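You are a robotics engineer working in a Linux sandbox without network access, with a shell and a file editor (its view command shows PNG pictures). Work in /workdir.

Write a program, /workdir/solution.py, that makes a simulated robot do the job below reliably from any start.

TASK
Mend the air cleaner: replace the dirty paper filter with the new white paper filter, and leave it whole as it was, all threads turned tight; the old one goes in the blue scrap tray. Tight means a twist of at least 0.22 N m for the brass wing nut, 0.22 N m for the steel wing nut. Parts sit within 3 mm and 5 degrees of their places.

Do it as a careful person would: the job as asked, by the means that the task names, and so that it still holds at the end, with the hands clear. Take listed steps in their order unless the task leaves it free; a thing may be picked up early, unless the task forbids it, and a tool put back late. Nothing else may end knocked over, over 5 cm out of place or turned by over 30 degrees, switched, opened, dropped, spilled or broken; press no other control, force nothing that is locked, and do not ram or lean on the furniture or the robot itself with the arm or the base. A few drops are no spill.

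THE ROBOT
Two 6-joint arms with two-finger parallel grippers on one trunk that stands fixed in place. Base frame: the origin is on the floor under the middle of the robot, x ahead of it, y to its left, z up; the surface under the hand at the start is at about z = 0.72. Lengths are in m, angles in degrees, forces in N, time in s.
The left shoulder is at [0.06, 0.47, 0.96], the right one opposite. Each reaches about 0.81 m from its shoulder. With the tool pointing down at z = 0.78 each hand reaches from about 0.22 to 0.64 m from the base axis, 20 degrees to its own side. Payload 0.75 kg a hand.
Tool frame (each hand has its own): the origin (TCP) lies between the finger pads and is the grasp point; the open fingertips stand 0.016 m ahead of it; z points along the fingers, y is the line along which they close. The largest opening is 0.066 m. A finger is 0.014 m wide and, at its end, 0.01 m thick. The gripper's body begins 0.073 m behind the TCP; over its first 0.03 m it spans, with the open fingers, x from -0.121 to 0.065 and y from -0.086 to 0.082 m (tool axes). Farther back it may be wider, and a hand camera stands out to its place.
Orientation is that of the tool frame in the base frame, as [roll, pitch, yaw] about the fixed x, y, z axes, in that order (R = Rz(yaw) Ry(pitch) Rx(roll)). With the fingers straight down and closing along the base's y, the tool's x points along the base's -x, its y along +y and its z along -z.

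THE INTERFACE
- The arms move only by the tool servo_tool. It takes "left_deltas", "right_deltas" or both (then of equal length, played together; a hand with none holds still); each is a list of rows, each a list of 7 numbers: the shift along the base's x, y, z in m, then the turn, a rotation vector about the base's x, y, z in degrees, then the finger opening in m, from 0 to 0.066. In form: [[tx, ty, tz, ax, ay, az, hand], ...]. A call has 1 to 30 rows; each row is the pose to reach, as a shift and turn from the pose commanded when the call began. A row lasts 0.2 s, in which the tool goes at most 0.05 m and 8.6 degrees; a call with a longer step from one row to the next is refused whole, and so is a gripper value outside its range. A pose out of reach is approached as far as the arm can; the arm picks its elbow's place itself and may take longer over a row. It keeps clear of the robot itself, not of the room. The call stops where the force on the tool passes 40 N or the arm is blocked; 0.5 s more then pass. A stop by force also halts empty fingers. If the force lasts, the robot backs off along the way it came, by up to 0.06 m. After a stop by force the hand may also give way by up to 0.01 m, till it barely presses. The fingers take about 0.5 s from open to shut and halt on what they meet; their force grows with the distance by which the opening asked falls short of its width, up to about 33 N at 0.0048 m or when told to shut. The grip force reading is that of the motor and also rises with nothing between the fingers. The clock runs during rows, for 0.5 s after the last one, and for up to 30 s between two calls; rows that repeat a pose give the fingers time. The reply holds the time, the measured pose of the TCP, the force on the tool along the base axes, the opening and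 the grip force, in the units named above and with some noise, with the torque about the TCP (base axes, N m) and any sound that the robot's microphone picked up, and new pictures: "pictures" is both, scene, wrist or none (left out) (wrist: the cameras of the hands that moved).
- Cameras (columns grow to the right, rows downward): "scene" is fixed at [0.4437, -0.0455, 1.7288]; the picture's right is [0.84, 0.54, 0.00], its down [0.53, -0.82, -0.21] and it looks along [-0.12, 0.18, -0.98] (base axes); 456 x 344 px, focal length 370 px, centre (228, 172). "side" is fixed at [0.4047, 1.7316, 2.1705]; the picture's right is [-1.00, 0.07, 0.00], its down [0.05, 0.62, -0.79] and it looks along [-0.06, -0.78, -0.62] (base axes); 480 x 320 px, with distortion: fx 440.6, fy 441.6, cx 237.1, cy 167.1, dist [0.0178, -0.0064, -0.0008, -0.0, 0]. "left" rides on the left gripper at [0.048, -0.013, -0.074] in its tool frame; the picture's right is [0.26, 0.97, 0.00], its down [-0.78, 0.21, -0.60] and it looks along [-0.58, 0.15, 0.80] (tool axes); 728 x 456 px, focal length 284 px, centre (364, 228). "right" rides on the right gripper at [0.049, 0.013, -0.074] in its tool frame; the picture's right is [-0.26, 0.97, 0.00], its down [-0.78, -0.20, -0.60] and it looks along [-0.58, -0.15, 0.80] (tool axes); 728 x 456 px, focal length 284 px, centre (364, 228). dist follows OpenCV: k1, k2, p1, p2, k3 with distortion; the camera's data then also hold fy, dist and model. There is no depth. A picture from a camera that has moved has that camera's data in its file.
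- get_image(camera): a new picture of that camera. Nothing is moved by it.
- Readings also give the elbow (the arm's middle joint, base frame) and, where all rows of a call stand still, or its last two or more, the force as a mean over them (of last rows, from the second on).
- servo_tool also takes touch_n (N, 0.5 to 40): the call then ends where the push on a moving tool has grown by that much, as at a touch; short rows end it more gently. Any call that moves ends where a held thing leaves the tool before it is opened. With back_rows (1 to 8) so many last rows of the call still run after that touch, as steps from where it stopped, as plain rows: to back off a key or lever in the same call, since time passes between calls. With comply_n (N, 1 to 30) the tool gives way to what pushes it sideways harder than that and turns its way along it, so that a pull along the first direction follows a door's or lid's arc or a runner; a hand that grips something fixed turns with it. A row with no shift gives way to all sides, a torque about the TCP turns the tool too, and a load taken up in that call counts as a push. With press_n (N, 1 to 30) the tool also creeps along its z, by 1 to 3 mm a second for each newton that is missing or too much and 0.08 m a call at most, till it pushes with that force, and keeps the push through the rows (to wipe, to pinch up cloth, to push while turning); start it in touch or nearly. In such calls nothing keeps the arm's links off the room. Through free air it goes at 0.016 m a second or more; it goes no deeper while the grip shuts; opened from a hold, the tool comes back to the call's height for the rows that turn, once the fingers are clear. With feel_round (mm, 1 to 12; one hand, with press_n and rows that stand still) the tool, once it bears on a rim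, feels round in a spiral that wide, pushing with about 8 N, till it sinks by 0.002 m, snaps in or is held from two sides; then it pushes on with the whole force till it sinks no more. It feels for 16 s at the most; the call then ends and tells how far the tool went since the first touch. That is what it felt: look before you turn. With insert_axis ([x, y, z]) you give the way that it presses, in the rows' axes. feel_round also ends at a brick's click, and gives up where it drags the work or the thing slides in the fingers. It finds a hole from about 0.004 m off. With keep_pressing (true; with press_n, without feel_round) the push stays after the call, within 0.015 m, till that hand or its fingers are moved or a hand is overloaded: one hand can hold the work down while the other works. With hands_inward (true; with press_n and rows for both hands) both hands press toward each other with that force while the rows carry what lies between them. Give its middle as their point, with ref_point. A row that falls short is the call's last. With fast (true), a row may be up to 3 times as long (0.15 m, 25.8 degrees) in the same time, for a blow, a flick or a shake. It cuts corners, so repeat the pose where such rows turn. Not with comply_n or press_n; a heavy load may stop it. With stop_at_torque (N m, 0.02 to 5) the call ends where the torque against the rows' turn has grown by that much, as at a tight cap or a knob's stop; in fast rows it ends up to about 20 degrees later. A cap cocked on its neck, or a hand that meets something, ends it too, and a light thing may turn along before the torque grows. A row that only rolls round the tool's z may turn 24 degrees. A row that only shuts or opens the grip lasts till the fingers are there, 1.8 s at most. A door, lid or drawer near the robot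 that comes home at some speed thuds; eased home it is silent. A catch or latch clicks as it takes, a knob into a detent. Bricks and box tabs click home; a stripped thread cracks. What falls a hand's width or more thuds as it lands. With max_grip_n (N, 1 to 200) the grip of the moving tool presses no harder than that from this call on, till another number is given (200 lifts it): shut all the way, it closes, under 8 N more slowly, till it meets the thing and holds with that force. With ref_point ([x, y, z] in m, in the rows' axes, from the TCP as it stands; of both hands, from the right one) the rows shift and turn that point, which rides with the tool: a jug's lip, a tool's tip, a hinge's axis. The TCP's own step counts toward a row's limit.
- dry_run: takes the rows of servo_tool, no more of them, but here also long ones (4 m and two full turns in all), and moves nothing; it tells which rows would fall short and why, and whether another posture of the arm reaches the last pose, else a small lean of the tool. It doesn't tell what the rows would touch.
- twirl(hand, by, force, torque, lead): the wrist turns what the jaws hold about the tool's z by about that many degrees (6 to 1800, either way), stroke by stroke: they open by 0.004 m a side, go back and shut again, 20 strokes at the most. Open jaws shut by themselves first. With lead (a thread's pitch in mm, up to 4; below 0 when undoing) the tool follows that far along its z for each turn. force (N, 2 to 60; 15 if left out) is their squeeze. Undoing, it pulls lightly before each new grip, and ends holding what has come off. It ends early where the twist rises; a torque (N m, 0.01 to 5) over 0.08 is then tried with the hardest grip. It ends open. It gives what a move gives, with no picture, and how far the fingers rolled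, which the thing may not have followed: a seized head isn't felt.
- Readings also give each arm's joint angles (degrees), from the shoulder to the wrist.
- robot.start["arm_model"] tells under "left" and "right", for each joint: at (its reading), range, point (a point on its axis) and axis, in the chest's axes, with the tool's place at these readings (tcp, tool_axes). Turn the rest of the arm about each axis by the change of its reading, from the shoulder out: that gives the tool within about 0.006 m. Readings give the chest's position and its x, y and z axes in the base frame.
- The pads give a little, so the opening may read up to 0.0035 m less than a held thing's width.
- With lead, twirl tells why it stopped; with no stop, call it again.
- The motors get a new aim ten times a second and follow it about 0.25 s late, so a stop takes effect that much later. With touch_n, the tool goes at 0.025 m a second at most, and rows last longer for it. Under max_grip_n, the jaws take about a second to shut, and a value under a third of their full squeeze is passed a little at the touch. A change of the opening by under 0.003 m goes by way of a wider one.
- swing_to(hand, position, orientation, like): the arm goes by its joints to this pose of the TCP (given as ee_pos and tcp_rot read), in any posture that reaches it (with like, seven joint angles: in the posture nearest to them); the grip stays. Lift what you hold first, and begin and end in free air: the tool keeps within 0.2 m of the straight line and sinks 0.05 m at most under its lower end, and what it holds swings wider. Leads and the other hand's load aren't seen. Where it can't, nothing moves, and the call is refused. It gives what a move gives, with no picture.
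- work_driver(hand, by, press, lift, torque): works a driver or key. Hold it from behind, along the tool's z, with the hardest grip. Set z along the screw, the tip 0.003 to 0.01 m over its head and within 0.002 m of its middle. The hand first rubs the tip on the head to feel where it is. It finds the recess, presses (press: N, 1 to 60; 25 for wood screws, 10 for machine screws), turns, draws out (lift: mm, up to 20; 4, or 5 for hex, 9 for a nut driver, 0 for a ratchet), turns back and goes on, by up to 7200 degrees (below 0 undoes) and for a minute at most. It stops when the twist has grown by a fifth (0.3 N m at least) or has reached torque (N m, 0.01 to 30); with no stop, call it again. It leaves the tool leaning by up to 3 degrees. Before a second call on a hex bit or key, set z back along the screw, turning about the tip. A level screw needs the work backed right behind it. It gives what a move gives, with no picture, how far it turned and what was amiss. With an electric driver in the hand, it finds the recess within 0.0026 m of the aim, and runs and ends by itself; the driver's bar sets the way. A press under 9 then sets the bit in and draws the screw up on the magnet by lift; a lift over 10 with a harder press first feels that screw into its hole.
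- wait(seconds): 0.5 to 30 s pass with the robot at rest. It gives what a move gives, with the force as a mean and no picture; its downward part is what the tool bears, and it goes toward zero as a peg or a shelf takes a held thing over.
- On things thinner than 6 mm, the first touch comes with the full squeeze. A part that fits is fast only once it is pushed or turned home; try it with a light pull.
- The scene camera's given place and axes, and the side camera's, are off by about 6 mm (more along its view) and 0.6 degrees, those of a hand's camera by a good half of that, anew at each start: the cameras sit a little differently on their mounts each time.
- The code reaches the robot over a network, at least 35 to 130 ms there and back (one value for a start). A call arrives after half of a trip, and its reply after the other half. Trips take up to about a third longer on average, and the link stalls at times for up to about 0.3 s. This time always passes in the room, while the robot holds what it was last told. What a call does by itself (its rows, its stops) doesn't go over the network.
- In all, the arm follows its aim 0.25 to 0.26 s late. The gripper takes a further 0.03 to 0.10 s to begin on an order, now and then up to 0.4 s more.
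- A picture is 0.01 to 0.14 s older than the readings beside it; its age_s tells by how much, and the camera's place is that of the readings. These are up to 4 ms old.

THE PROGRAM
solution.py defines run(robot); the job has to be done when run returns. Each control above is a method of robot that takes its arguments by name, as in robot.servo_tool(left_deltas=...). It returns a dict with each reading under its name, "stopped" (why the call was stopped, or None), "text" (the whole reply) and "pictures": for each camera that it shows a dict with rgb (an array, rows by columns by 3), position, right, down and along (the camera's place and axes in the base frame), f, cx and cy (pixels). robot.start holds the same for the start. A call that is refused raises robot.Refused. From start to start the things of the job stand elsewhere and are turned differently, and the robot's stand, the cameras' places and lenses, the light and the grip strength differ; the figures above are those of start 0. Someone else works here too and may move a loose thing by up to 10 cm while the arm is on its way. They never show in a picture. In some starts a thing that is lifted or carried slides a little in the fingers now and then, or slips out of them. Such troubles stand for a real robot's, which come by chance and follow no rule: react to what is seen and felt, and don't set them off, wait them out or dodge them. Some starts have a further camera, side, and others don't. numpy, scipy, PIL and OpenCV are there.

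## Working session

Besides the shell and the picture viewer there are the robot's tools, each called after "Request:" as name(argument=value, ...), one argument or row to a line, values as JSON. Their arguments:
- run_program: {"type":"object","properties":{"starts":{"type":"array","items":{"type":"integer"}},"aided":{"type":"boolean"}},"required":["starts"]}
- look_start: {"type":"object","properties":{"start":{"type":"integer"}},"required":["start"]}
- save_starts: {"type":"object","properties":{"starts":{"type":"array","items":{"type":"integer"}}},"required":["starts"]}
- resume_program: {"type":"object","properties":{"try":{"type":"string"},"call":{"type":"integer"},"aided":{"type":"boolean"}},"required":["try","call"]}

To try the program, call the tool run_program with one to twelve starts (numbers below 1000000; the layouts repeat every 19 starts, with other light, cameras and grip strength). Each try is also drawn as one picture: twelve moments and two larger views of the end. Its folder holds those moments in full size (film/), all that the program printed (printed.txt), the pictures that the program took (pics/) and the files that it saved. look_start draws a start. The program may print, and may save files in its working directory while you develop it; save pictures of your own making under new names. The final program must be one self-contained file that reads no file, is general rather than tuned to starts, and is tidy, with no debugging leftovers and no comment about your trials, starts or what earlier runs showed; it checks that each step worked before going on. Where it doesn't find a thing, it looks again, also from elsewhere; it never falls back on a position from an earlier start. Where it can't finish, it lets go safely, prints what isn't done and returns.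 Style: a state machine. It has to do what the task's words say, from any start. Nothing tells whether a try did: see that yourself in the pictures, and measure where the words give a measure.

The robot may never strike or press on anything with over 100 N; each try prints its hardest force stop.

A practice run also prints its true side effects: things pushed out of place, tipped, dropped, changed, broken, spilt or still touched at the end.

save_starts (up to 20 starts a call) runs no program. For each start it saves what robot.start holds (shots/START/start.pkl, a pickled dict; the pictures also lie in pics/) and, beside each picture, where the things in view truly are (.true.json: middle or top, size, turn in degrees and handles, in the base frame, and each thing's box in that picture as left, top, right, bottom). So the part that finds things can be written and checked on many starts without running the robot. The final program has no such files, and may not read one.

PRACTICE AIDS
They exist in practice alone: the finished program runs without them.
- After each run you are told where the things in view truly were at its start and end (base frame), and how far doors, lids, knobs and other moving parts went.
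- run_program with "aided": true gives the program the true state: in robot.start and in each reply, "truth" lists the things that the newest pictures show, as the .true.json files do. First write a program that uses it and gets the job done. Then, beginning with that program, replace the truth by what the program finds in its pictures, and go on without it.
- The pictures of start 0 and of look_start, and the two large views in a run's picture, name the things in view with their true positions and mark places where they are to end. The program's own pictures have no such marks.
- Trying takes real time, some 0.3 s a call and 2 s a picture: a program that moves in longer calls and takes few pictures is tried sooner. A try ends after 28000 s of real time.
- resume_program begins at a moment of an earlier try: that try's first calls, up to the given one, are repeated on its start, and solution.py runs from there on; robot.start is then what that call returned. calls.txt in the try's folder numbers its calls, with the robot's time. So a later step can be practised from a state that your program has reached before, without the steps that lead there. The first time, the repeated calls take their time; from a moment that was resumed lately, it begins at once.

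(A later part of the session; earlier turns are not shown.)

View /workdir/tmp/a.png

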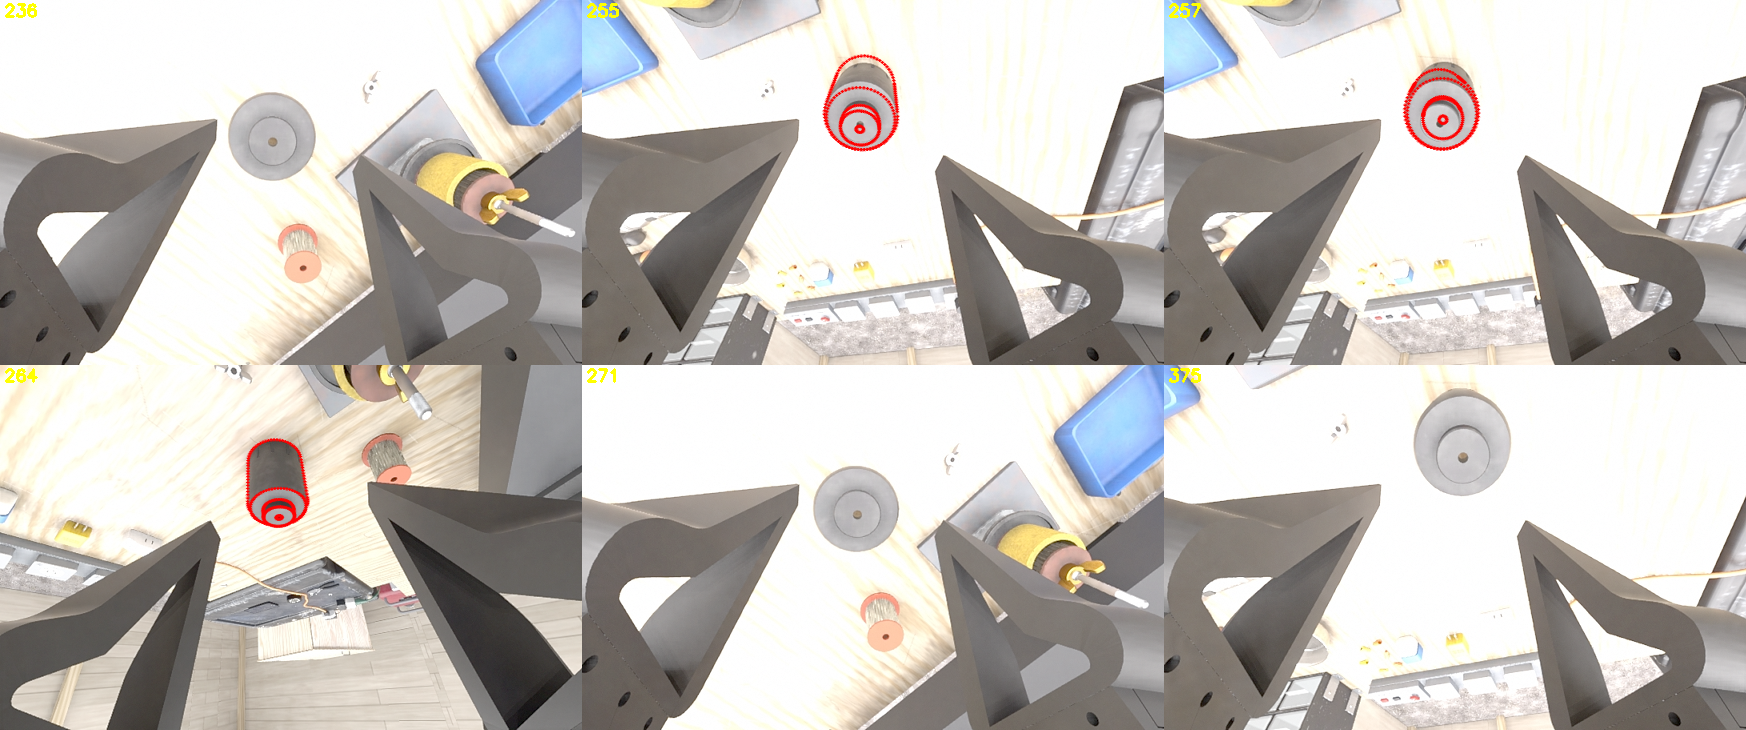

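```bash
cd /workdir && ls && wc -l src/*.py && cat src/d_things.py
```

```text
__pycache__
cal_c.py
cal_d.py
cal_f.py
cal_n.py
cal_n2.py
cal_n3.py
cal_s.py
chk1.py
chk2.py
dev2.py
devh.py
devlib.py
ed.py
fin.py
holdt.py
id1.py
id2.py
id3.py
kin.py
lagh.py
lagstat.py
lagv.py
lagw.py
last.sh
lg.py
mk.sh
mont.py
off.py
old
ov.py
pics
res.sh
runs
shots
show.py
solution.py
src
start0
t
tmp
topv.py
tq.sh
tr.sh
trayt.py
vdev.py
vv.py
x.py
   90 src/a_base.py
  319 src/b_view.py
   52 src/c_fingers.py
  243 src/d_things.py
  249 src/f_arm.py
  117 src/g_eye.py
  214 src/h_world.py
  141 src/i_plan.py
  539 src/j_job.py
 1964 total


# ---------------------------------------------------------------- the things of the job

BENCH_Z = 0.72
PLATE_TOP = 0.0124
STUD_TOP = 0.181
NECK = 0.03  # the cleaner's radius between its plate and its flange


def glaring(r, g, b):
    return (r > 250) & (g > 240) & (b > 235)


def wooden(r, g, b):
    return (r > 110) & (r > 0.99 * g) & (r < 1.35 * g) & (r > 1.04 * b) & (g > 0.98 * b) & (g < 1.65 * b) | glaring(r, g, b)


def grey(r, g, b):
    return np.maximum(r, b) < 1.35 * np.minimum(g, np.minimum(r, b)) + 8


def dark(r, g, b):
    return grey(r, g, b) & (g < 150)


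def blue(r, g, b):
    return (b > 1.25 * r + 8) & (b > 1.1 * g)


def orange(r, g, b):
    return (r > 1.5 * g) & (r > 1.6 * b) & (r > 120)


def rusty(r, g, b):
    return (r > 1.18 * g) & (g < 1.3 * b) & (r < 2 * g)


def yellow(r, g, b):
    return (g > 1.4 * b) & (r < 1.5 * g)


@dataclass(eq=False)
class Thing:
    """What a thing looks like. Its origin is the middle of its underside."""
    name: str
    shape: Shape
    radius: float
    height: float
    rings: list  # the solids that look the same however it is turned
    paints: list  # (radius, height, colour, least share) of circles of known colour on or round it
    is_round: bool = True

    @property
    def middle(self):
        return UP * self.height / 2

    def painted(self, view, pose, shifts, count=None):
        """For each shift of the pose, whether the (first so many) colours are right, and by how much."""
        shares = np.array([view.share(pose.at(circle(radius, z, 16)[0]), shifts, colour) - least
                           for radius, z, colour, least in self.paints[:count]])
        return shares.min(0) >= 0, shares.mean(0)


@dataclass
class Gate:
    """A height of a part over the bench at which an opening in it has to be aimed with care."""
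    height: float
    mouth: float  # how high that opening is on the part
    play: float  # how far off the middle it may be
    beyond: float = -0.008  # how far the part is sent on from there
    through: float = -0.003  # how far it has to get


@dataclass(eq=False)
class Part(Thing):
    """A loose part of the cleaner."""
    seat: float = 0.0  # the height over the bench at which it belongs
    gates: tuple = ()  # on its way down
    pad: float = 0.0  # the height on the part at which the finger pads take it
    width: float = 0.0
    opening: float = 0.066
    squeeze: float = 200.0
    pitch: float = 0.0
    travel: float = 0.0  # the length of thread between resting on the stud and tight


def oblong(x, y):
    return np.array([[1, 1], [-1, 1], [-1, -1], [1, -1]]) * [x, y]


def wing_nut(radius, height, bore):
    wing = Slab([(0.0074, 0.0026), (0.0148, 0.0052), (0.0187, 0.0121), (0.0167, 0.0174), (0.0094, 0.0168),
                 (0.0055, 0.009)], -0.0018, 0.0018)
    upright = turn([np.pi / 2, 0, 0])
    return Shape(("boss", Tube(radius, 0, height, bore)), ("wings", wing, Pose(rot=upright)),
                 ("wings", wing, Pose(rot=about_z(180) @ upright)))


def paper_filter(name, colour):
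    shape = Shape(("sole", Tube(0.029, 0, 0.004, shows="top foot")),
                  ("pleats", Tube(0.0213, 0.004, 0.058, shows="sides")),
                  ("cap", Tube(0.0227, 0.058, 0.06, 0.0046, "top bore")))
    return Part(name, shape, 0.029, 0.06, ["cap"], [(0.014, 0.06, colour, 0.6)],
                seat=0.066, gates=(Gate(0.124, 0.057, 0.0024), Gate(0.08, 0.057, 0.0008, -0.0055, -0.0022)),
                pad=0.054, width=0.0445, squeeze=16)


BASE = Thing(
    "air cleaner", Shape(("plate", Slab(oblong(0.08, 0.06), 0, PLATE_TOP)),
                         ("flange", Tube(0.0451, 0.062, 0.07, 0.0411, "top bore")),
                         ("floor", Tube(0.0445, 0.062, 0.066, shows="")),
                         ("spigot", Tube(0.011, 0.066, 0.074, shows="top foot")),
                         ("stud", Tube(0.0039, 0.074, 0.137, shows="sides")),
                         ("stud", Tube(0.0029, 0.137, 0.1798, shows="sides")),
                         ("tip", Tube(0.0019, 0.1798, STUD_TOP, shows="top"))),
    0.046, STUD_TOP, ["flange", "tip"], [(0.043, 0.07, grey, 0.5), (0.115, 0, wooden, 0.3)], is_round=False)
TRAY = Thing(
    "scrap tray", Shape(("walls", Slab(oblong(0.064, 0.054), 0, 0.03))),
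    0.075, 0.03, [], [(0.045, 0.02, blue, 0.75), (0.095, 0, wooden, 0.4)], is_round=False)
COVER = Part(
    "cover", Shape(("skirt", Tube(0.0398, 0, 0.08, shows="sides")),
                   ("skirt", Dome((0.0398, 0), (0.0397, 0.08), (0.0365, 0.0873))),
                   ("lid", Tube(0.0365, 0.08, 0.0873, shows="top")),
                   ("knob", Tube(0.0199, 0.0896, 0.1014, shows="top foot sides")),
                   ("hole", Tube(0.01, 0.1, 0.102, 0.0038, "bore"))),
    0.04, 0.102, ["lid", "knob"], [(0.029, 0.088, dark, 0.7)],
    seat=0.066, gates=(Gate(0.096, 0.085, 0.0018), Gate(0.07, 0, 0.0013, -0.006, -0.001)), pad=0.1, width=0.0394)
SLEEVE = Part(
    "foam sleeve", Shape(("foam", Tube(0.0289, 0, 0.044, 0.0236, "top foot sides bore depth"))),
    0.029, 0.044, ["foam"], [(0.0263, 0.044, yellow, 0.6)],
    seat=0.07, gates=(Gate(0.126, 0, 0.0009), Gate(0.07, 0, 0.0015, -0.002, 0.003)), pad=0.036, width=0.057, squeeze=14)
SLEEVE_EXIT = Gate(0.08, SLEEVE.height, 0.0009, 0.008, 0.003)  # where its top meets the filter's cap on the way up
STEEL_NUT = Part(
    "steel wing nut", wing_nut(0.0071, 0.0086, 0.0033), 0.019, 0.018, ["boss"],
    [(0.0052, 0.0086, grey, 0.4), (0.026, 0, wooden, 0.2)], is_round=False,
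    seat=0.168, gates=(Gate(STUD_TOP, 0, 0.0013),), pad=0.0115, width=0.013, opening=0.046, pitch=0.001, travel=0.007)
BRASS_NUT = Part(
    "brass wing nut", wing_nut(0.0079, 0.0092, 0.0043), 0.019, 0.018, ["boss"],
    [(0.0061, 0.0092, yellow, 0.4), (0.026, 0, wooden, 0.2)], is_round=False,
    seat=0.126, gates=(Gate(STUD_TOP, 0, 0.0022),), pad=0.0115, width=0.0147, opening=0.046, pitch=0.00125, travel=0.0078)
OLD_FILTER = paper_filter("dirty filter", rusty)
NEW_FILTER = paper_filter("new filter", orange)


def best_yaw(view, shape, pose, shifts, parts=None, step=10):
    """The pose, shifted and turned about its own axis, in which a shape lies best on the picture's edges."""
    tries = []
    for yaw in np.arange(-90, 90, step):
        turned = pose @ Pose(rot=about_z(yaw))
        ranked, scores = best_shifts(view, shape, turned, shifts, parts)
        tries.append((scores[0], turned.shifted(ranked[0])))
    return max(tries, key=lambda entry: entry[0])[1]


def standing_fits(view, thing, guess, reach, sink=0.006):
    """Fits, the likeliest first, of a thing that stands within reach of a guess, its height known to within
    `sink`. In a wide search the colour round it has to be right too."""
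    top, colours = UP * thing.height, None if reach > 0.1 else 1
    step = 1.5 * np.linalg.norm(guess.at(top) - view.camera.pos) / view.focal[0]
    shifts = grid(span(reach, step), span(reach, step), [0]) @ guess.rot.T
    shifts = shifts[view.clear(view.project(guess.at(top) + shifts))]
    if len(shifts) == 0:
        return
    right, scores = thing.painted(view, guess, shifts, colours)
    shifts, scores = shifts[right], 0.3 * scores[right]
    if thing.rings and len(shifts):
        points, along = thing.shape.edges(UP, thing.rings)
        points, along = guess.at(points), along @ guess.rot.T
        scores += in_batches(lambda batch: agreement(view, points + batch[:, None], along, 1.5), shifts, 500)
    for _ in range(6):
        if len(shifts) == 0:
            return
        pose = guess.shifted(shifts[np.argmax(scores)])
        others = np.linalg.norm(shifts - shifts[np.argmax(scores)], axis=1) > 0.6 * thing.radius
        shifts, scores = shifts[others], scores[others]
        near = sight_shifts(view, pose.at(top), (2 if thing.rings else 5) * step, 2 * sink, max(sink, 0.003))
        if thing.is_round:
            pose = pose.shifted(best_shifts(view, thing.shape, pose, near)[0][0])
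        else:
            pose = best_yaw(view, thing.shape, pose, near)
        pose, support = fit(view, thing.shape, pose, top, (0.01, 0.01, sink), (1.2, 1.2, 8), reaches=(3, 3, 2, 2))
        yield pose, support * thing.painted(view, pose, NO_SHIFT, colours)[0][0]


def tippings(pose, pivot, tilts):
    """The pose, tipped about a pivot toward all sides by each of some angles."""
    return [pose @ Pose().turned(about_z(yaw) @ about_y(tilt), pivot) for tilt in tilts
            for yaw in np.linspace(0, 360, int(33 * np.sin(np.radians(tilt))) + 1, endpoint=False)]


def tilted_fits(view, part, guesses, shifts):
    """Fits, the likeliest first, of a round part from some poses that are each tried with all the shifts."""
    radius, z, colour, _ = part.paints[0]
    body = part.shape.pieces[0][1]
    skin = np.vstack([circle(radius, z, 12)[0], circle(body.radius, (body.low + body.high) / 2, 24)[0]])
    starts = []
    for guess in guesses:
        showing = guess.at(skin[~part.shape.hides(skin, guess.inverse().at(view.camera.pos))])
        coloured = shifts[view.shows(showing + shifts[:, None], colour).mean(1) > 0.55]
        if len(coloured):
            ranked, scores = best_shifts(view, part.shape, guess, coloured)
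            starts.append((scores[0], guess.shifted(ranked[0])))
    for _, start in sorted(starts, key=lambda entry: -entry[0])[:8]:
        yield fit(view, part.shape, start, part.middle, 0.008, (6, 6, 0), (5, 4, 3, 2, 2))


def loose_fits(view, part, point, reach):
    """Fits of a part that stands, leans or lies within reach of a point on the bench."""
    foot = Pose([*point[:2], BENCH_Z])
    yield from standing_fits(view, part, foot.shifted(UP * PLATE_TOP / 2), reach, 0.008)
    if part.is_round:
        rims = np.vstack([part.shape.edges(UP)[0], circle(part.radius, 0)[0]])
        guesses = [guess.shifted(UP * (BENCH_Z - guess.at(rims)[:, 2].min()))
                   for guess in tippings(foot, part.middle, (15, 30, 45, 60, 76, 93))]
        yield from tilted_fits(view, part, guesses, grid(span(reach, 0.003), span(reach, 0.003), [0]))


def fits_near(view, part, known):
    """Fits of a loose part close to its known pose."""
    if not known.tilted:
        return standing_fits(view, part, Pose(known.pos), 0.025)
    near = sight_shifts(view, known.at(part.middle), 0.02, 0.012)
    return tilted_fits(view, part, tippings(known, part.middle, (0, 8)), near)


def find_tray(view, guess, reach):
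    """Where the tray is within reach of a guess, told from where its blue ends; None if it isn't there."""
    shifts, rim = grid(span(reach, 0.002), span(reach, 0.002), [0]), TRAY.shape.edges(UP)[0]
    inside, outside = (view.share(guess.at(rim * [size, size, 1]), shifts, blue) for size in (0.92, 1.12))
    scores = inside - outside
    return guess.shifted(shifts[scores > scores.max() - 0.03].mean(0)) if scores.max() > 0.8 else None


def locate(view, shape, guess, pivot, across, tilt, parts=None, rings=None):
    """Fits of a shape that is at most `across` m and `tilt` degrees from a guess, the likeliest first. Given rings
    round the pivot, it finds those first and then swings the rest into place."""
    near = sight_shifts(view, guess.at(pivot), across, min(across, 0.03), max(0.002, across / 6))
    for pose in likely_poses(view, shape, guess, near, across / 3, rings or parts):
        if rings:
            pose, _ = fit(view, shape, pose, pivot, 0.01, 0.01, (4, 3), rings)
            pose = best_turn(view, shape, pose, pivot, tilt, parts)
        yield fit(view, shape, pose, pivot, across / 2, (tilt / 2, tilt / 2, 1.5), (4, 3, 2, 2), parts, prior=guess)
```

```bash
cd /workdir && cat src/a_base.py src/b_view.py src/c_fingers.py
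```

```text
import copy
from collections import Counter
from contextlib import suppress
from dataclasses import dataclass, field
from enum import Enum, auto
from functools import cache
from itertools import product

import cv2
import numpy as np
from scipy.spatial.transform import Rotation

UP = np.array([0.0, 0.0, 1.0])


# ---------------------------------------------------------------- geometry

def turn(vector):
    """Rotation matrix of a rotation vector in radians."""
    return cv2.Rodrigues(np.asarray(vector, float))[0]


def turn_vector(matrix):
    return Rotation.from_matrix(matrix).as_rotvec()


def about_z(degrees):
    return turn(UP * np.radians(degrees))


def about_y(degrees):
    return turn([0, np.radians(degrees), 0])


def unit(v):
    return v / np.maximum(np.linalg.norm(v, axis=-1, keepdims=True), 1e-12)


def wrap(angle, period=360.0):
    return (angle + period / 2) % period - period / 2


def bearing(v):
    return float(np.degrees(np.arctan2(v[1], v[0])))


def angle_between(a, b):
    return float(np.degrees(np.arccos(np.clip(unit(a) @ unit(b), -1, 1))))


def tilt_onto(a, b):
    """The smallest rotation that takes direction a to direction b."""
    return turn(unit(np.cross(a, b)) * np.radians(angle_between(a, b)))


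def in_batches(function, rows, size):
    return np.concatenate([function(batch) for batch in np.array_split(rows, len(rows) // size + 1)])


class Pose:
    def __init__(self, pos=(0, 0, 0), rot=None):
        self.pos = np.array(pos, float)
        self.rot = np.eye(3) if rot is None else np.array(rot, float)

    def __matmul__(self, other):
        return Pose(self.at(other.pos), self.rot @ other.rot)

    def at(self, points):
        return np.asarray(points, float) @ self.rot.T + self.pos

    def inverse(self):
        return Pose(-self.pos @ self.rot, self.rot.T)

    def shifted(self, step):
        return Pose(self.pos + step, self.rot)

    def turned(self, rot, pivot):
        return Pose(pivot + rot @ (self.pos - pivot), rot @ self.rot)

    @property
    def axis(self):
        return self.rot[:, 2]

    @property
    def tilted(self):
        return angle_between(self.axis, UP) > 7

    @property
    def yaw(self):
        return bearing(self.rot[:, 0])


# ---------------------------------------------------------------- pictures

SKIN = 0.0002
NO_SHIFT = np.zeros((1, 3))


class View:
    """A picture with its camera's pose. `blind` marks the pixels covered by the robot's own fingers,
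    and `screen` is whatever else is known to stand in the way."""

    def __init__(self, picture):
        self.rgb = np.ascontiguousarray(picture["rgb"][:, :, :3]).astype(np.uint8)
        axes = np.array([picture["right"], picture["down"], picture["along"]], float).T
        self.camera = Pose(picture["position"], Rotation.from_matrix(axes).as_matrix())
        self.focal = np.array([picture["f"], picture.get("fy", picture["f"])], float)
        self.centre = np.array([picture["cx"], picture["cy"]], float) - 0.5
        self.soft = cv2.GaussianBlur(self.rgb.astype(np.float32), (0, 0), 0.7)
        self.blind = np.zeros(self.rgb.shape[:2], np.uint8)
        self.screen = Shape()
        self._slopes = {}

    def behind(self, shape, pose):
        view = copy.copy(self)
        view.screen = self.screen + shape.placed(pose)
        return view

    def project(self, points):
        local = (points - self.camera.pos) @ self.camera.rot
        return local[..., :2] / np.maximum(local[..., 2:], 1e-3) * self.focal + self.centre

    def clear(self, pixels, margin=3):
        rows, cols = self.blind.shape
        x, y = np.round(pixels[..., 0]).astype(int), np.round(pixels[..., 1]).astype(int)
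        inside = (x >= margin) & (x < cols - margin) & (y >= margin) & (y < rows - margin)
        return inside & (self.blind[np.clip(y, 0, rows - 1), np.clip(x, 0, cols - 1)] == 0)

    def sample(self, pixels, image=None):
        """Values at a two-dimensional array of pixels."""
        return cv2.remap(self.soft if image is None else image, pixels.astype(np.float32), None, cv2.INTER_LINEAR,
                         borderMode=cv2.BORDER_REPLICATE)

    def shows(self, points, colour):
        """Which of a two-dimensional array of points lie on pixels of a colour."""
        return colour(*np.moveaxis(self.sample(self.project(points)), -1, 0))

    def share(self, points, shifts, colour):
        """For each shift of some points, the share of those in view that have a colour."""
        def of_batch(batch):
            moved = points + batch[:, None]
            hidden = self.screen.hides(moved.reshape(-1, 3), self.camera.pos).reshape(len(batch), -1)
            seen = self.clear(self.project(moved), 0) & ~hidden
            return (self.shows(moved, colour) & seen).sum(1) / np.maximum(seen.sum(1), 3)
        return in_batches(of_batch, shifts, 4000)

    def edge_field(self, blur):
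        """Edge directions as doubled-angle vectors, of length near 1 at any clear edge."""
        if blur not in self._slopes:
            tone = cv2.GaussianBlur(np.log(self.soft + 30), (0, 0), 0.6)
            gx, gy = (cv2.Sobel(tone, cv2.CV_32F, *d, scale=1 / 8) for d in ((1, 0), (0, 1)))
            field = np.dstack([(gx * gx - gy * gy).mean(2), 2 * (gx * gy).mean(2)])
            size = np.linalg.norm(field, axis=2, keepdims=True)
            field = field / (size + 0.06 ** 2) * (self.blind == 0)[:, :, None]
            self._slopes[blur] = cv2.GaussianBlur(field.astype(np.float32), (0, 0), blur)
        return self._slopes[blur]


class Tube:
    """An upright cylinder, with a bore if one is given. `shows` names the edges that stand out."""

    def __init__(self, radius, low, high, bore=0.0, shows="top foot sides bore"):
        self.radius, self.low, self.high, self.bore, self.shows = radius, low, high, bore, shows.split()

    def edges(self, eye):
        """Points on the edges as seen from the eye, and the edges' directions."""
        rings = {"top": (self.radius, self.high), "foot": (self.radius, self.low),
                 "bore": (self.bore, self.high), "depth": (self.bore, self.low)}
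        edges = [circle(*rings[name]) for name in self.shows if name in rings and rings[name][0] > 0]
        distance = np.hypot(*eye[:2])
        if "sides" in self.shows and distance > 1.1 * self.radius:
            for side in (-1, 1):
                angle = np.arctan2(eye[1], eye[0]) + side * np.arccos(self.radius / distance)
                foot = self.radius * np.array([np.cos(angle), np.sin(angle), 0])
                edges.append(line(foot + UP * self.low, foot + UP * self.high))
        return edges

    def hides(self, points, eye):
        ray = eye - points
        rise = np.where(np.abs(ray[:, 2]) < 1e-9, 1e-9, ray[:, 2])
        ends = np.sort(np.clip((np.array([[self.low + SKIN], [self.high - SKIN]]) - points[:, 2]) / rise, 0, 1), axis=0)
        nearest = -(points[:, :2] * ray[:, :2]).sum(1) / np.maximum((ray[:, :2] ** 2).sum(1), 1e-12)
        shares = np.vstack([ends, np.clip(nearest, *ends)])
        gaps = np.linalg.norm(points[:, :2] + shares[:, :, None] * ray[:, :2], axis=2)
        margin = np.where(shares * np.linalg.norm(ray, axis=1) > 0.012, 0.0008, -SKIN)
        in_bore = np.all(gaps[:2] < self.bore - margin[:2], axis=0) & (self.bore > 0)
        return (ends[1] > ends[0]) & (gaps[2] < self.radius + margin[2]) & ~in_bore


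class Dome:
    """A rounded shoulder, given as rings of (radius, height). Only its outline stands out."""

    def __init__(self, *rings):
        self.radii, self.heights = np.array(rings).T

    def edges(self, eye):
        out, along = circle(1.0, 0)
        beyond, over = (out @ eye)[:, None] - self.radii[:-1], eye[2] - self.heights
        bands = beyond * np.diff(self.heights) > over[:-1] * np.diff(self.radii)
        facing = np.pad(bands, ((0, 0), (1, 1)), constant_values=(over[0] < 0, over[-1] > 0))
        at, ring = np.nonzero(np.diff(facing))
        return [(out[at] * self.radii[ring, None] + UP * self.heights[ring, None], along[at])]

    def hides(self, points, eye):
        return np.any([Tube(radius - 2 * SKIN, self.heights[0], height).hides(points, eye)
                       for radius, height in zip(self.radii[1:], self.heights[1:])], axis=0)


class Slab:
    """A convex polygon, its corners in counter-clockwise order, drawn out between two heights."""

    def __init__(self, corners, low, high):
        corners = np.asarray(corners, float)
        self.bottom, self.top = (np.column_stack([corners, np.full(len(corners), z)]) for z in (low, high))
        self.normals = np.vstack([unit(np.cross(np.roll(self.top, -1, 0) - self.top, UP)), UP, -UP])
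        self.offsets = np.r_[(self.normals[:-2] * self.top).sum(1), high, -low]

    def edges(self, eye):
        """Points on the slab's outline as seen from the eye, and the outline's directions."""
        *sides, top, bottom = self.normals @ eye > self.offsets
        edges = []
        for i, side in enumerate(sides):
            for face, corners in ((top, self.top), (bottom, self.bottom)):
                if face != side:
                    edges.append(line(corners[i], corners[(i + 1) % len(sides)]))
            if side != sides[i - 1]:
                edges.append(line(self.bottom[i], self.top[i]))
        return edges

    def hides(self, points, eye):
        outside = points @ self.normals.T - self.offsets + SKIN
        leaving = (eye - points) @ self.normals.T
        shares = -outside / np.where(np.abs(leaving) < 1e-12, 1e-12, leaving)
        return np.where(leaving < 0, shares, 0).max(1).clip(0) < np.where(leaving >= 0, shares, 1).min(1)


def line(a, b, count=None):
    count = count or int(np.clip(np.linalg.norm(b - a) / 0.0017, 2, 14))
    return a + (b - a) * ((np.arange(count) + 0.5) / count)[:, None], np.tile(unit(b - a), (count, 1))


def circle(radius, z, count=None):
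    count = count or (16 if radius < 0.0055 else 32 if radius < 0.015 else 64)
    angles = np.linspace(0, 2 * np.pi, count, endpoint=False)
    out = np.column_stack([np.cos(angles), np.sin(angles), 0 * angles])
    return out * radius + UP * z, np.cross(UP, out)


class Shape:
    """Named solids, each with its pose, that may hide each other."""

    def __init__(self, *pieces):
        self.pieces = [(name, solid, pose[0] if pose else Pose()) for name, solid, *pose in pieces]

    def __add__(self, other):
        return Shape(*self.pieces, *other.pieces)

    def placed(self, pose):
        return Shape(*[(name, solid, pose @ own) for name, solid, own in self.pieces])

    @property
    def names(self):
        return [name for name, _, _ in self.pieces]

    def edges(self, eye, names=None):
        edges = [(pose.at(points), along @ pose.rot.T)
                 for name, solid, pose in self.pieces if names is None or name in names
                 for points, along in solid.edges(pose.inverse().at(eye))]
        return [np.concatenate(column) for column in zip(*edges)]

    def hides(self, points, eye):
        hidden = np.zeros(len(points), bool)
        for _, solid, pose in self.pieces:
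            hidden |= solid.hides(pose.inverse().at(points), pose.inverse().at(eye))
        return hidden


def trace(view, shape, pose, parts=None):
    """A shape's visible edge points in the base frame, and their directions."""
    eye = pose.inverse().at(view.camera.pos)
    points, along = shape.edges(eye, parts)
    keep = ~shape.hides(points, eye) & ~view.screen.hides(pose.at(points), view.camera.pos)
    return pose.at(points[keep]), along[keep] @ pose.rot.T


def picture_normals(view, points, along):
    pixels = view.project(points)
    tangent = unit(view.project(points + along * 1e-4) - pixels)
    return pixels, tangent[..., ::-1] * [1, -1]


def nearest_edges(view, pixels, normals, reach):
    """For each pixel, the distance along its normal to the best edge, and that edge's clearness."""
    t = np.arange(-reach - 1, reach + 1.01, 0.5)
    line = pixels[:, None] + t[None, :, None] * normals[:, None]
    side = (normals[:, ::-1] * [1, -1])[:, None]
    profile = sum(view.sample(line + side * s) for s in (-1.2, 0, 1.2)) / 3
    slope = np.linalg.norm(profile[:, 2:] - profile[:, :-2], axis=2)
    before, here, after = slope[:, :-2], slope[:, 1:-1], slope[:, 2:]
    strength = here / (profile[:, 2:-2].mean(2) + 30)
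    score = ((here >= before) & (here > after) & view.clear(line[:, 2:-2], 1)) * strength / (strength + 0.1)
    k = np.argmax(score * np.exp(-0.5 * (t[2:-2] / (0.8 * reach)) ** 2), axis=1)
    pick = np.arange(len(k)), k
    bend = np.minimum(before[pick] - 2 * here[pick] + after[pick], -1e-6)
    offset = t[2:-2][k] + 0.5 * np.clip(0.5 * (before[pick] - after[pick]) / bend, -1, 1)
    return offset, np.clip(score[pick] * 3 - 0.25, 0, 1)


def fit(view, shape, pose, pivot, shift_sd, turn_sd, reaches=(5, 3, 2, 2), parts=None, prior=None):
    """Moves a shape onto the picture's edges. The spreads (m, degrees; one value or one for each of
    the shape's own axes) say how far it may stray from the prior pose. Returns the pose and its
    support: the share of its points that lie on an edge."""
    prior = prior or pose
    spread = np.r_[np.broadcast_to(shift_sd, 3), np.radians(np.broadcast_to(turn_sd, 3))] + 1e-7
    support = 0.0
    for reach in reaches:
        points, along = trace(view, shape, pose, parts)
        pixels, normals = picture_normals(view, points, along)
        seen = view.clear(pixels)
        if seen.sum() < 6:
            return pose, 0.0
        points, pixels, normals = points[seen], pixels[seen], normals[seen]
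        offset, clearness = nearest_edges(view, pixels, normals, reach)
        arm = points - pose.at(pivot)
        motions = list(prior.rot.T) + [np.cross(axis, arm) for axis in prior.rot.T]
        slopes = np.column_stack([((view.project(points + m * 1e-5) - pixels) * normals).sum(1) * 1e5
                                  for m in motions])
        strayed = np.r_[(pose.at(pivot) - prior.at(pivot)) @ prior.rot,
                        turn_vector(pose.rot @ prior.rot.T) @ prior.rot]
        step = np.zeros(6)
        for width in np.geomspace(reach, max(0.6, reach / 4), 5):
            weight = clearness / (1 + ((offset - slopes @ step) / width) ** 2) ** 2
            step = np.linalg.solve((slopes.T * weight) @ slopes + np.diag(spread ** -2.0),
                                   (slopes.T * weight) @ offset - strayed / spread ** 2)
        pose = pose.turned(turn(prior.rot @ step[3:]), pose.at(pivot)).shifted(prior.rot @ step[:3])
        support = float(np.mean((np.abs(offset - slopes @ step) < 1.0) & (clearness > 0.2)))
    return pose, support


def best_of(fits, enough=0.88):
    """The best of a series of (pose, support), which is broken off at one that is good enough."""
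    best = None, 0.0
    for pose, support in fits:
        if support > best[1]:
            best = pose, support
        if support > enough:
            break
    return best


def found(fits, least=0.6, enough=0.8):
    """The pose of the best of some fits, or None if it has less than the least support."""
    pose, support = best_of(fits, enough)
    return pose if support > least else None


def agreement(view, points, along, blur):
    """How well sets of edge points (sets, points, 3) lie along the picture's edges, one score a set."""
    pixels, normals = picture_normals(view, points, along)
    doubled = np.stack([normals[..., 0] ** 2 - normals[..., 1] ** 2, 2 * normals[..., 0] * normals[..., 1]], -1)
    return ((view.sample(pixels, view.edge_field(blur)) * doubled).sum(-1) * view.clear(pixels, 0)).mean(1)


def grid(*axes):
    return np.stack(np.meshgrid(*axes, indexing="ij"), -1).reshape(-1, len(axes))


def span(half, step):
    count = int(np.ceil(half / step))
    return np.arange(-count, count + 1) * step


def best_shifts(view, shape, pose, shifts, parts=None, blur=1.5):
    """The shape at each of the shifts, best first, with its score."""
    points, along = trace(view, shape, pose, parts)
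    if len(points) == 0:
        return shifts, np.zeros(len(shifts))
    scores = in_batches(lambda batch: agreement(view, points + batch[:, None], along, blur), shifts, 300)
    order = np.argsort(-scores)
    return shifts[order], scores[order]


def likely_poses(view, shape, pose, shifts, apart, parts=None, count=3):
    """The few shifts of a pose in which a shape lies best on the picture's edges, some way apart."""
    ranked = best_shifts(view, shape, pose, shifts, parts)[0]
    for _ in range(count):
        if len(ranked):
            yield pose.shifted(ranked[0])
            ranked = ranked[np.linalg.norm(ranked - ranked[0], axis=1) > apart]


def sight_shifts(view, point, across, depth, depth_step=0.004):
    """A grid of shifts across and along the line of sight to a point, about two pixels apart."""
    sight = point - view.camera.pos
    step = 2.0 * np.linalg.norm(sight) / view.focal[0]
    axes = tilt_onto(view.camera.axis, sight) @ view.camera.rot
    return grid(span(across, step), span(across, step), span(depth, depth_step)) @ axes.T


def best_turn(view, shape, pose, pivot, degrees, parts, blur=1.5):
    """The pose, turned about the pivot by up to so many degrees, in which the parts fit best."""
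    points, along = trace(view, shape, pose, parts)
    if len(points) == 0:
        return pose
    centre = pose.at(pivot)
    vectors = np.radians(grid(span(degrees, 0.7), span(degrees, 0.7), span(degrees, 1.5))) @ pose.rot.T
    turns = Rotation.from_rotvec(vectors).as_matrix().transpose(0, 2, 1)
    scores = in_batches(lambda batch: agreement(view, (points - centre) @ batch + centre, along @ batch, blur), turns, 300)
    return pose.turned(turns[np.argmax(scores)].T, centre)


# ---------------------------------------------------------------- the robot's own fingers

TIP_Z = 0.0163
TIP_NEAR_X, TIP_FAR_X = 0.0072, -0.0026


class Fingers:
    """The fingers' edges that a hand camera sees."""

    def __init__(self, opening):
        self.opening = opening

    def edges(self, eye):
        edges = []
        for side in (-1, 1):
            near = np.array([TIP_NEAR_X, side * self.opening / 2, TIP_Z])
            far = np.array([TIP_FAR_X, side * self.opening / 2, TIP_Z])
            edges.append(line(0.9 * near + 0.1 * far, 0.1 * near + 0.9 * far, 8))
            back = np.array([-0.361, side * 0.1, -1])
            edges.append(line(far + back * 0.002, far + back * 0.04, 16))
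            near, back = near + [0, side * 0.0021, 0], np.array([0.2045, side * 0.429, -1])
            edges.append(line(near + back * 0.002, near + back * 0.028, 16))
        return edges

    def hides(self, points, eye):
        return np.zeros(len(points), bool)


def finger_mask(view, tool, opening):
    """The pixels that the fingers cover, with a small margin."""
    mask = np.zeros(view.blind.shape, np.uint8)
    for side in (-1, 1):
        corners = np.array([[TIP_NEAR_X, 0, TIP_Z], [TIP_FAR_X, 0, TIP_Z], [TIP_NEAR_X, 0.0021, TIP_Z],
                            [-0.0315, 0.008, -0.064], [0.012, 0, -0.02], [0.0146, 0.0176, -0.02],
                            [0.022, 0.004, -0.025], [0.024, 0.035, -0.032], [0.02, 0.06, -0.05],
                            [0.01, 0.0, -0.06], [0.0, 0.06, -0.06]])
        pixels = view.project(tool.at((corners + [0, opening / 2, 0]) * [1, side, 1]))
        for piece in (pixels[[0, 1, 2, 3, 4, 5, 9]], pixels[3:]):
            cv2.fillConvexPoly(mask, cv2.convexHull(np.clip(piece, -4000, 4000).astype(np.int32)), 1)
    return cv2.dilate(mask, np.ones((5, 5), np.uint8))


def find_fingers(view, tool, opening):
    """Where the fingers show in a hand camera's picture, as the pose of the tool; None if unclear."""
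    shape = Shape(("fingers", Fingers(opening)))
    shifts, _ = best_shifts(view, shape, tool, sight_shifts(view, tool.at([0, 0, 0.012]), 0.012, 0.018, 0.0015),
                            blur=1.0)
    eye = tool.inverse().at(view.camera.pos)
    pose, support = fit(view, shape, tool.shifted(shifts[0]), eye, 0.005, 0.3)
    return pose if support > 0.7 else None
```

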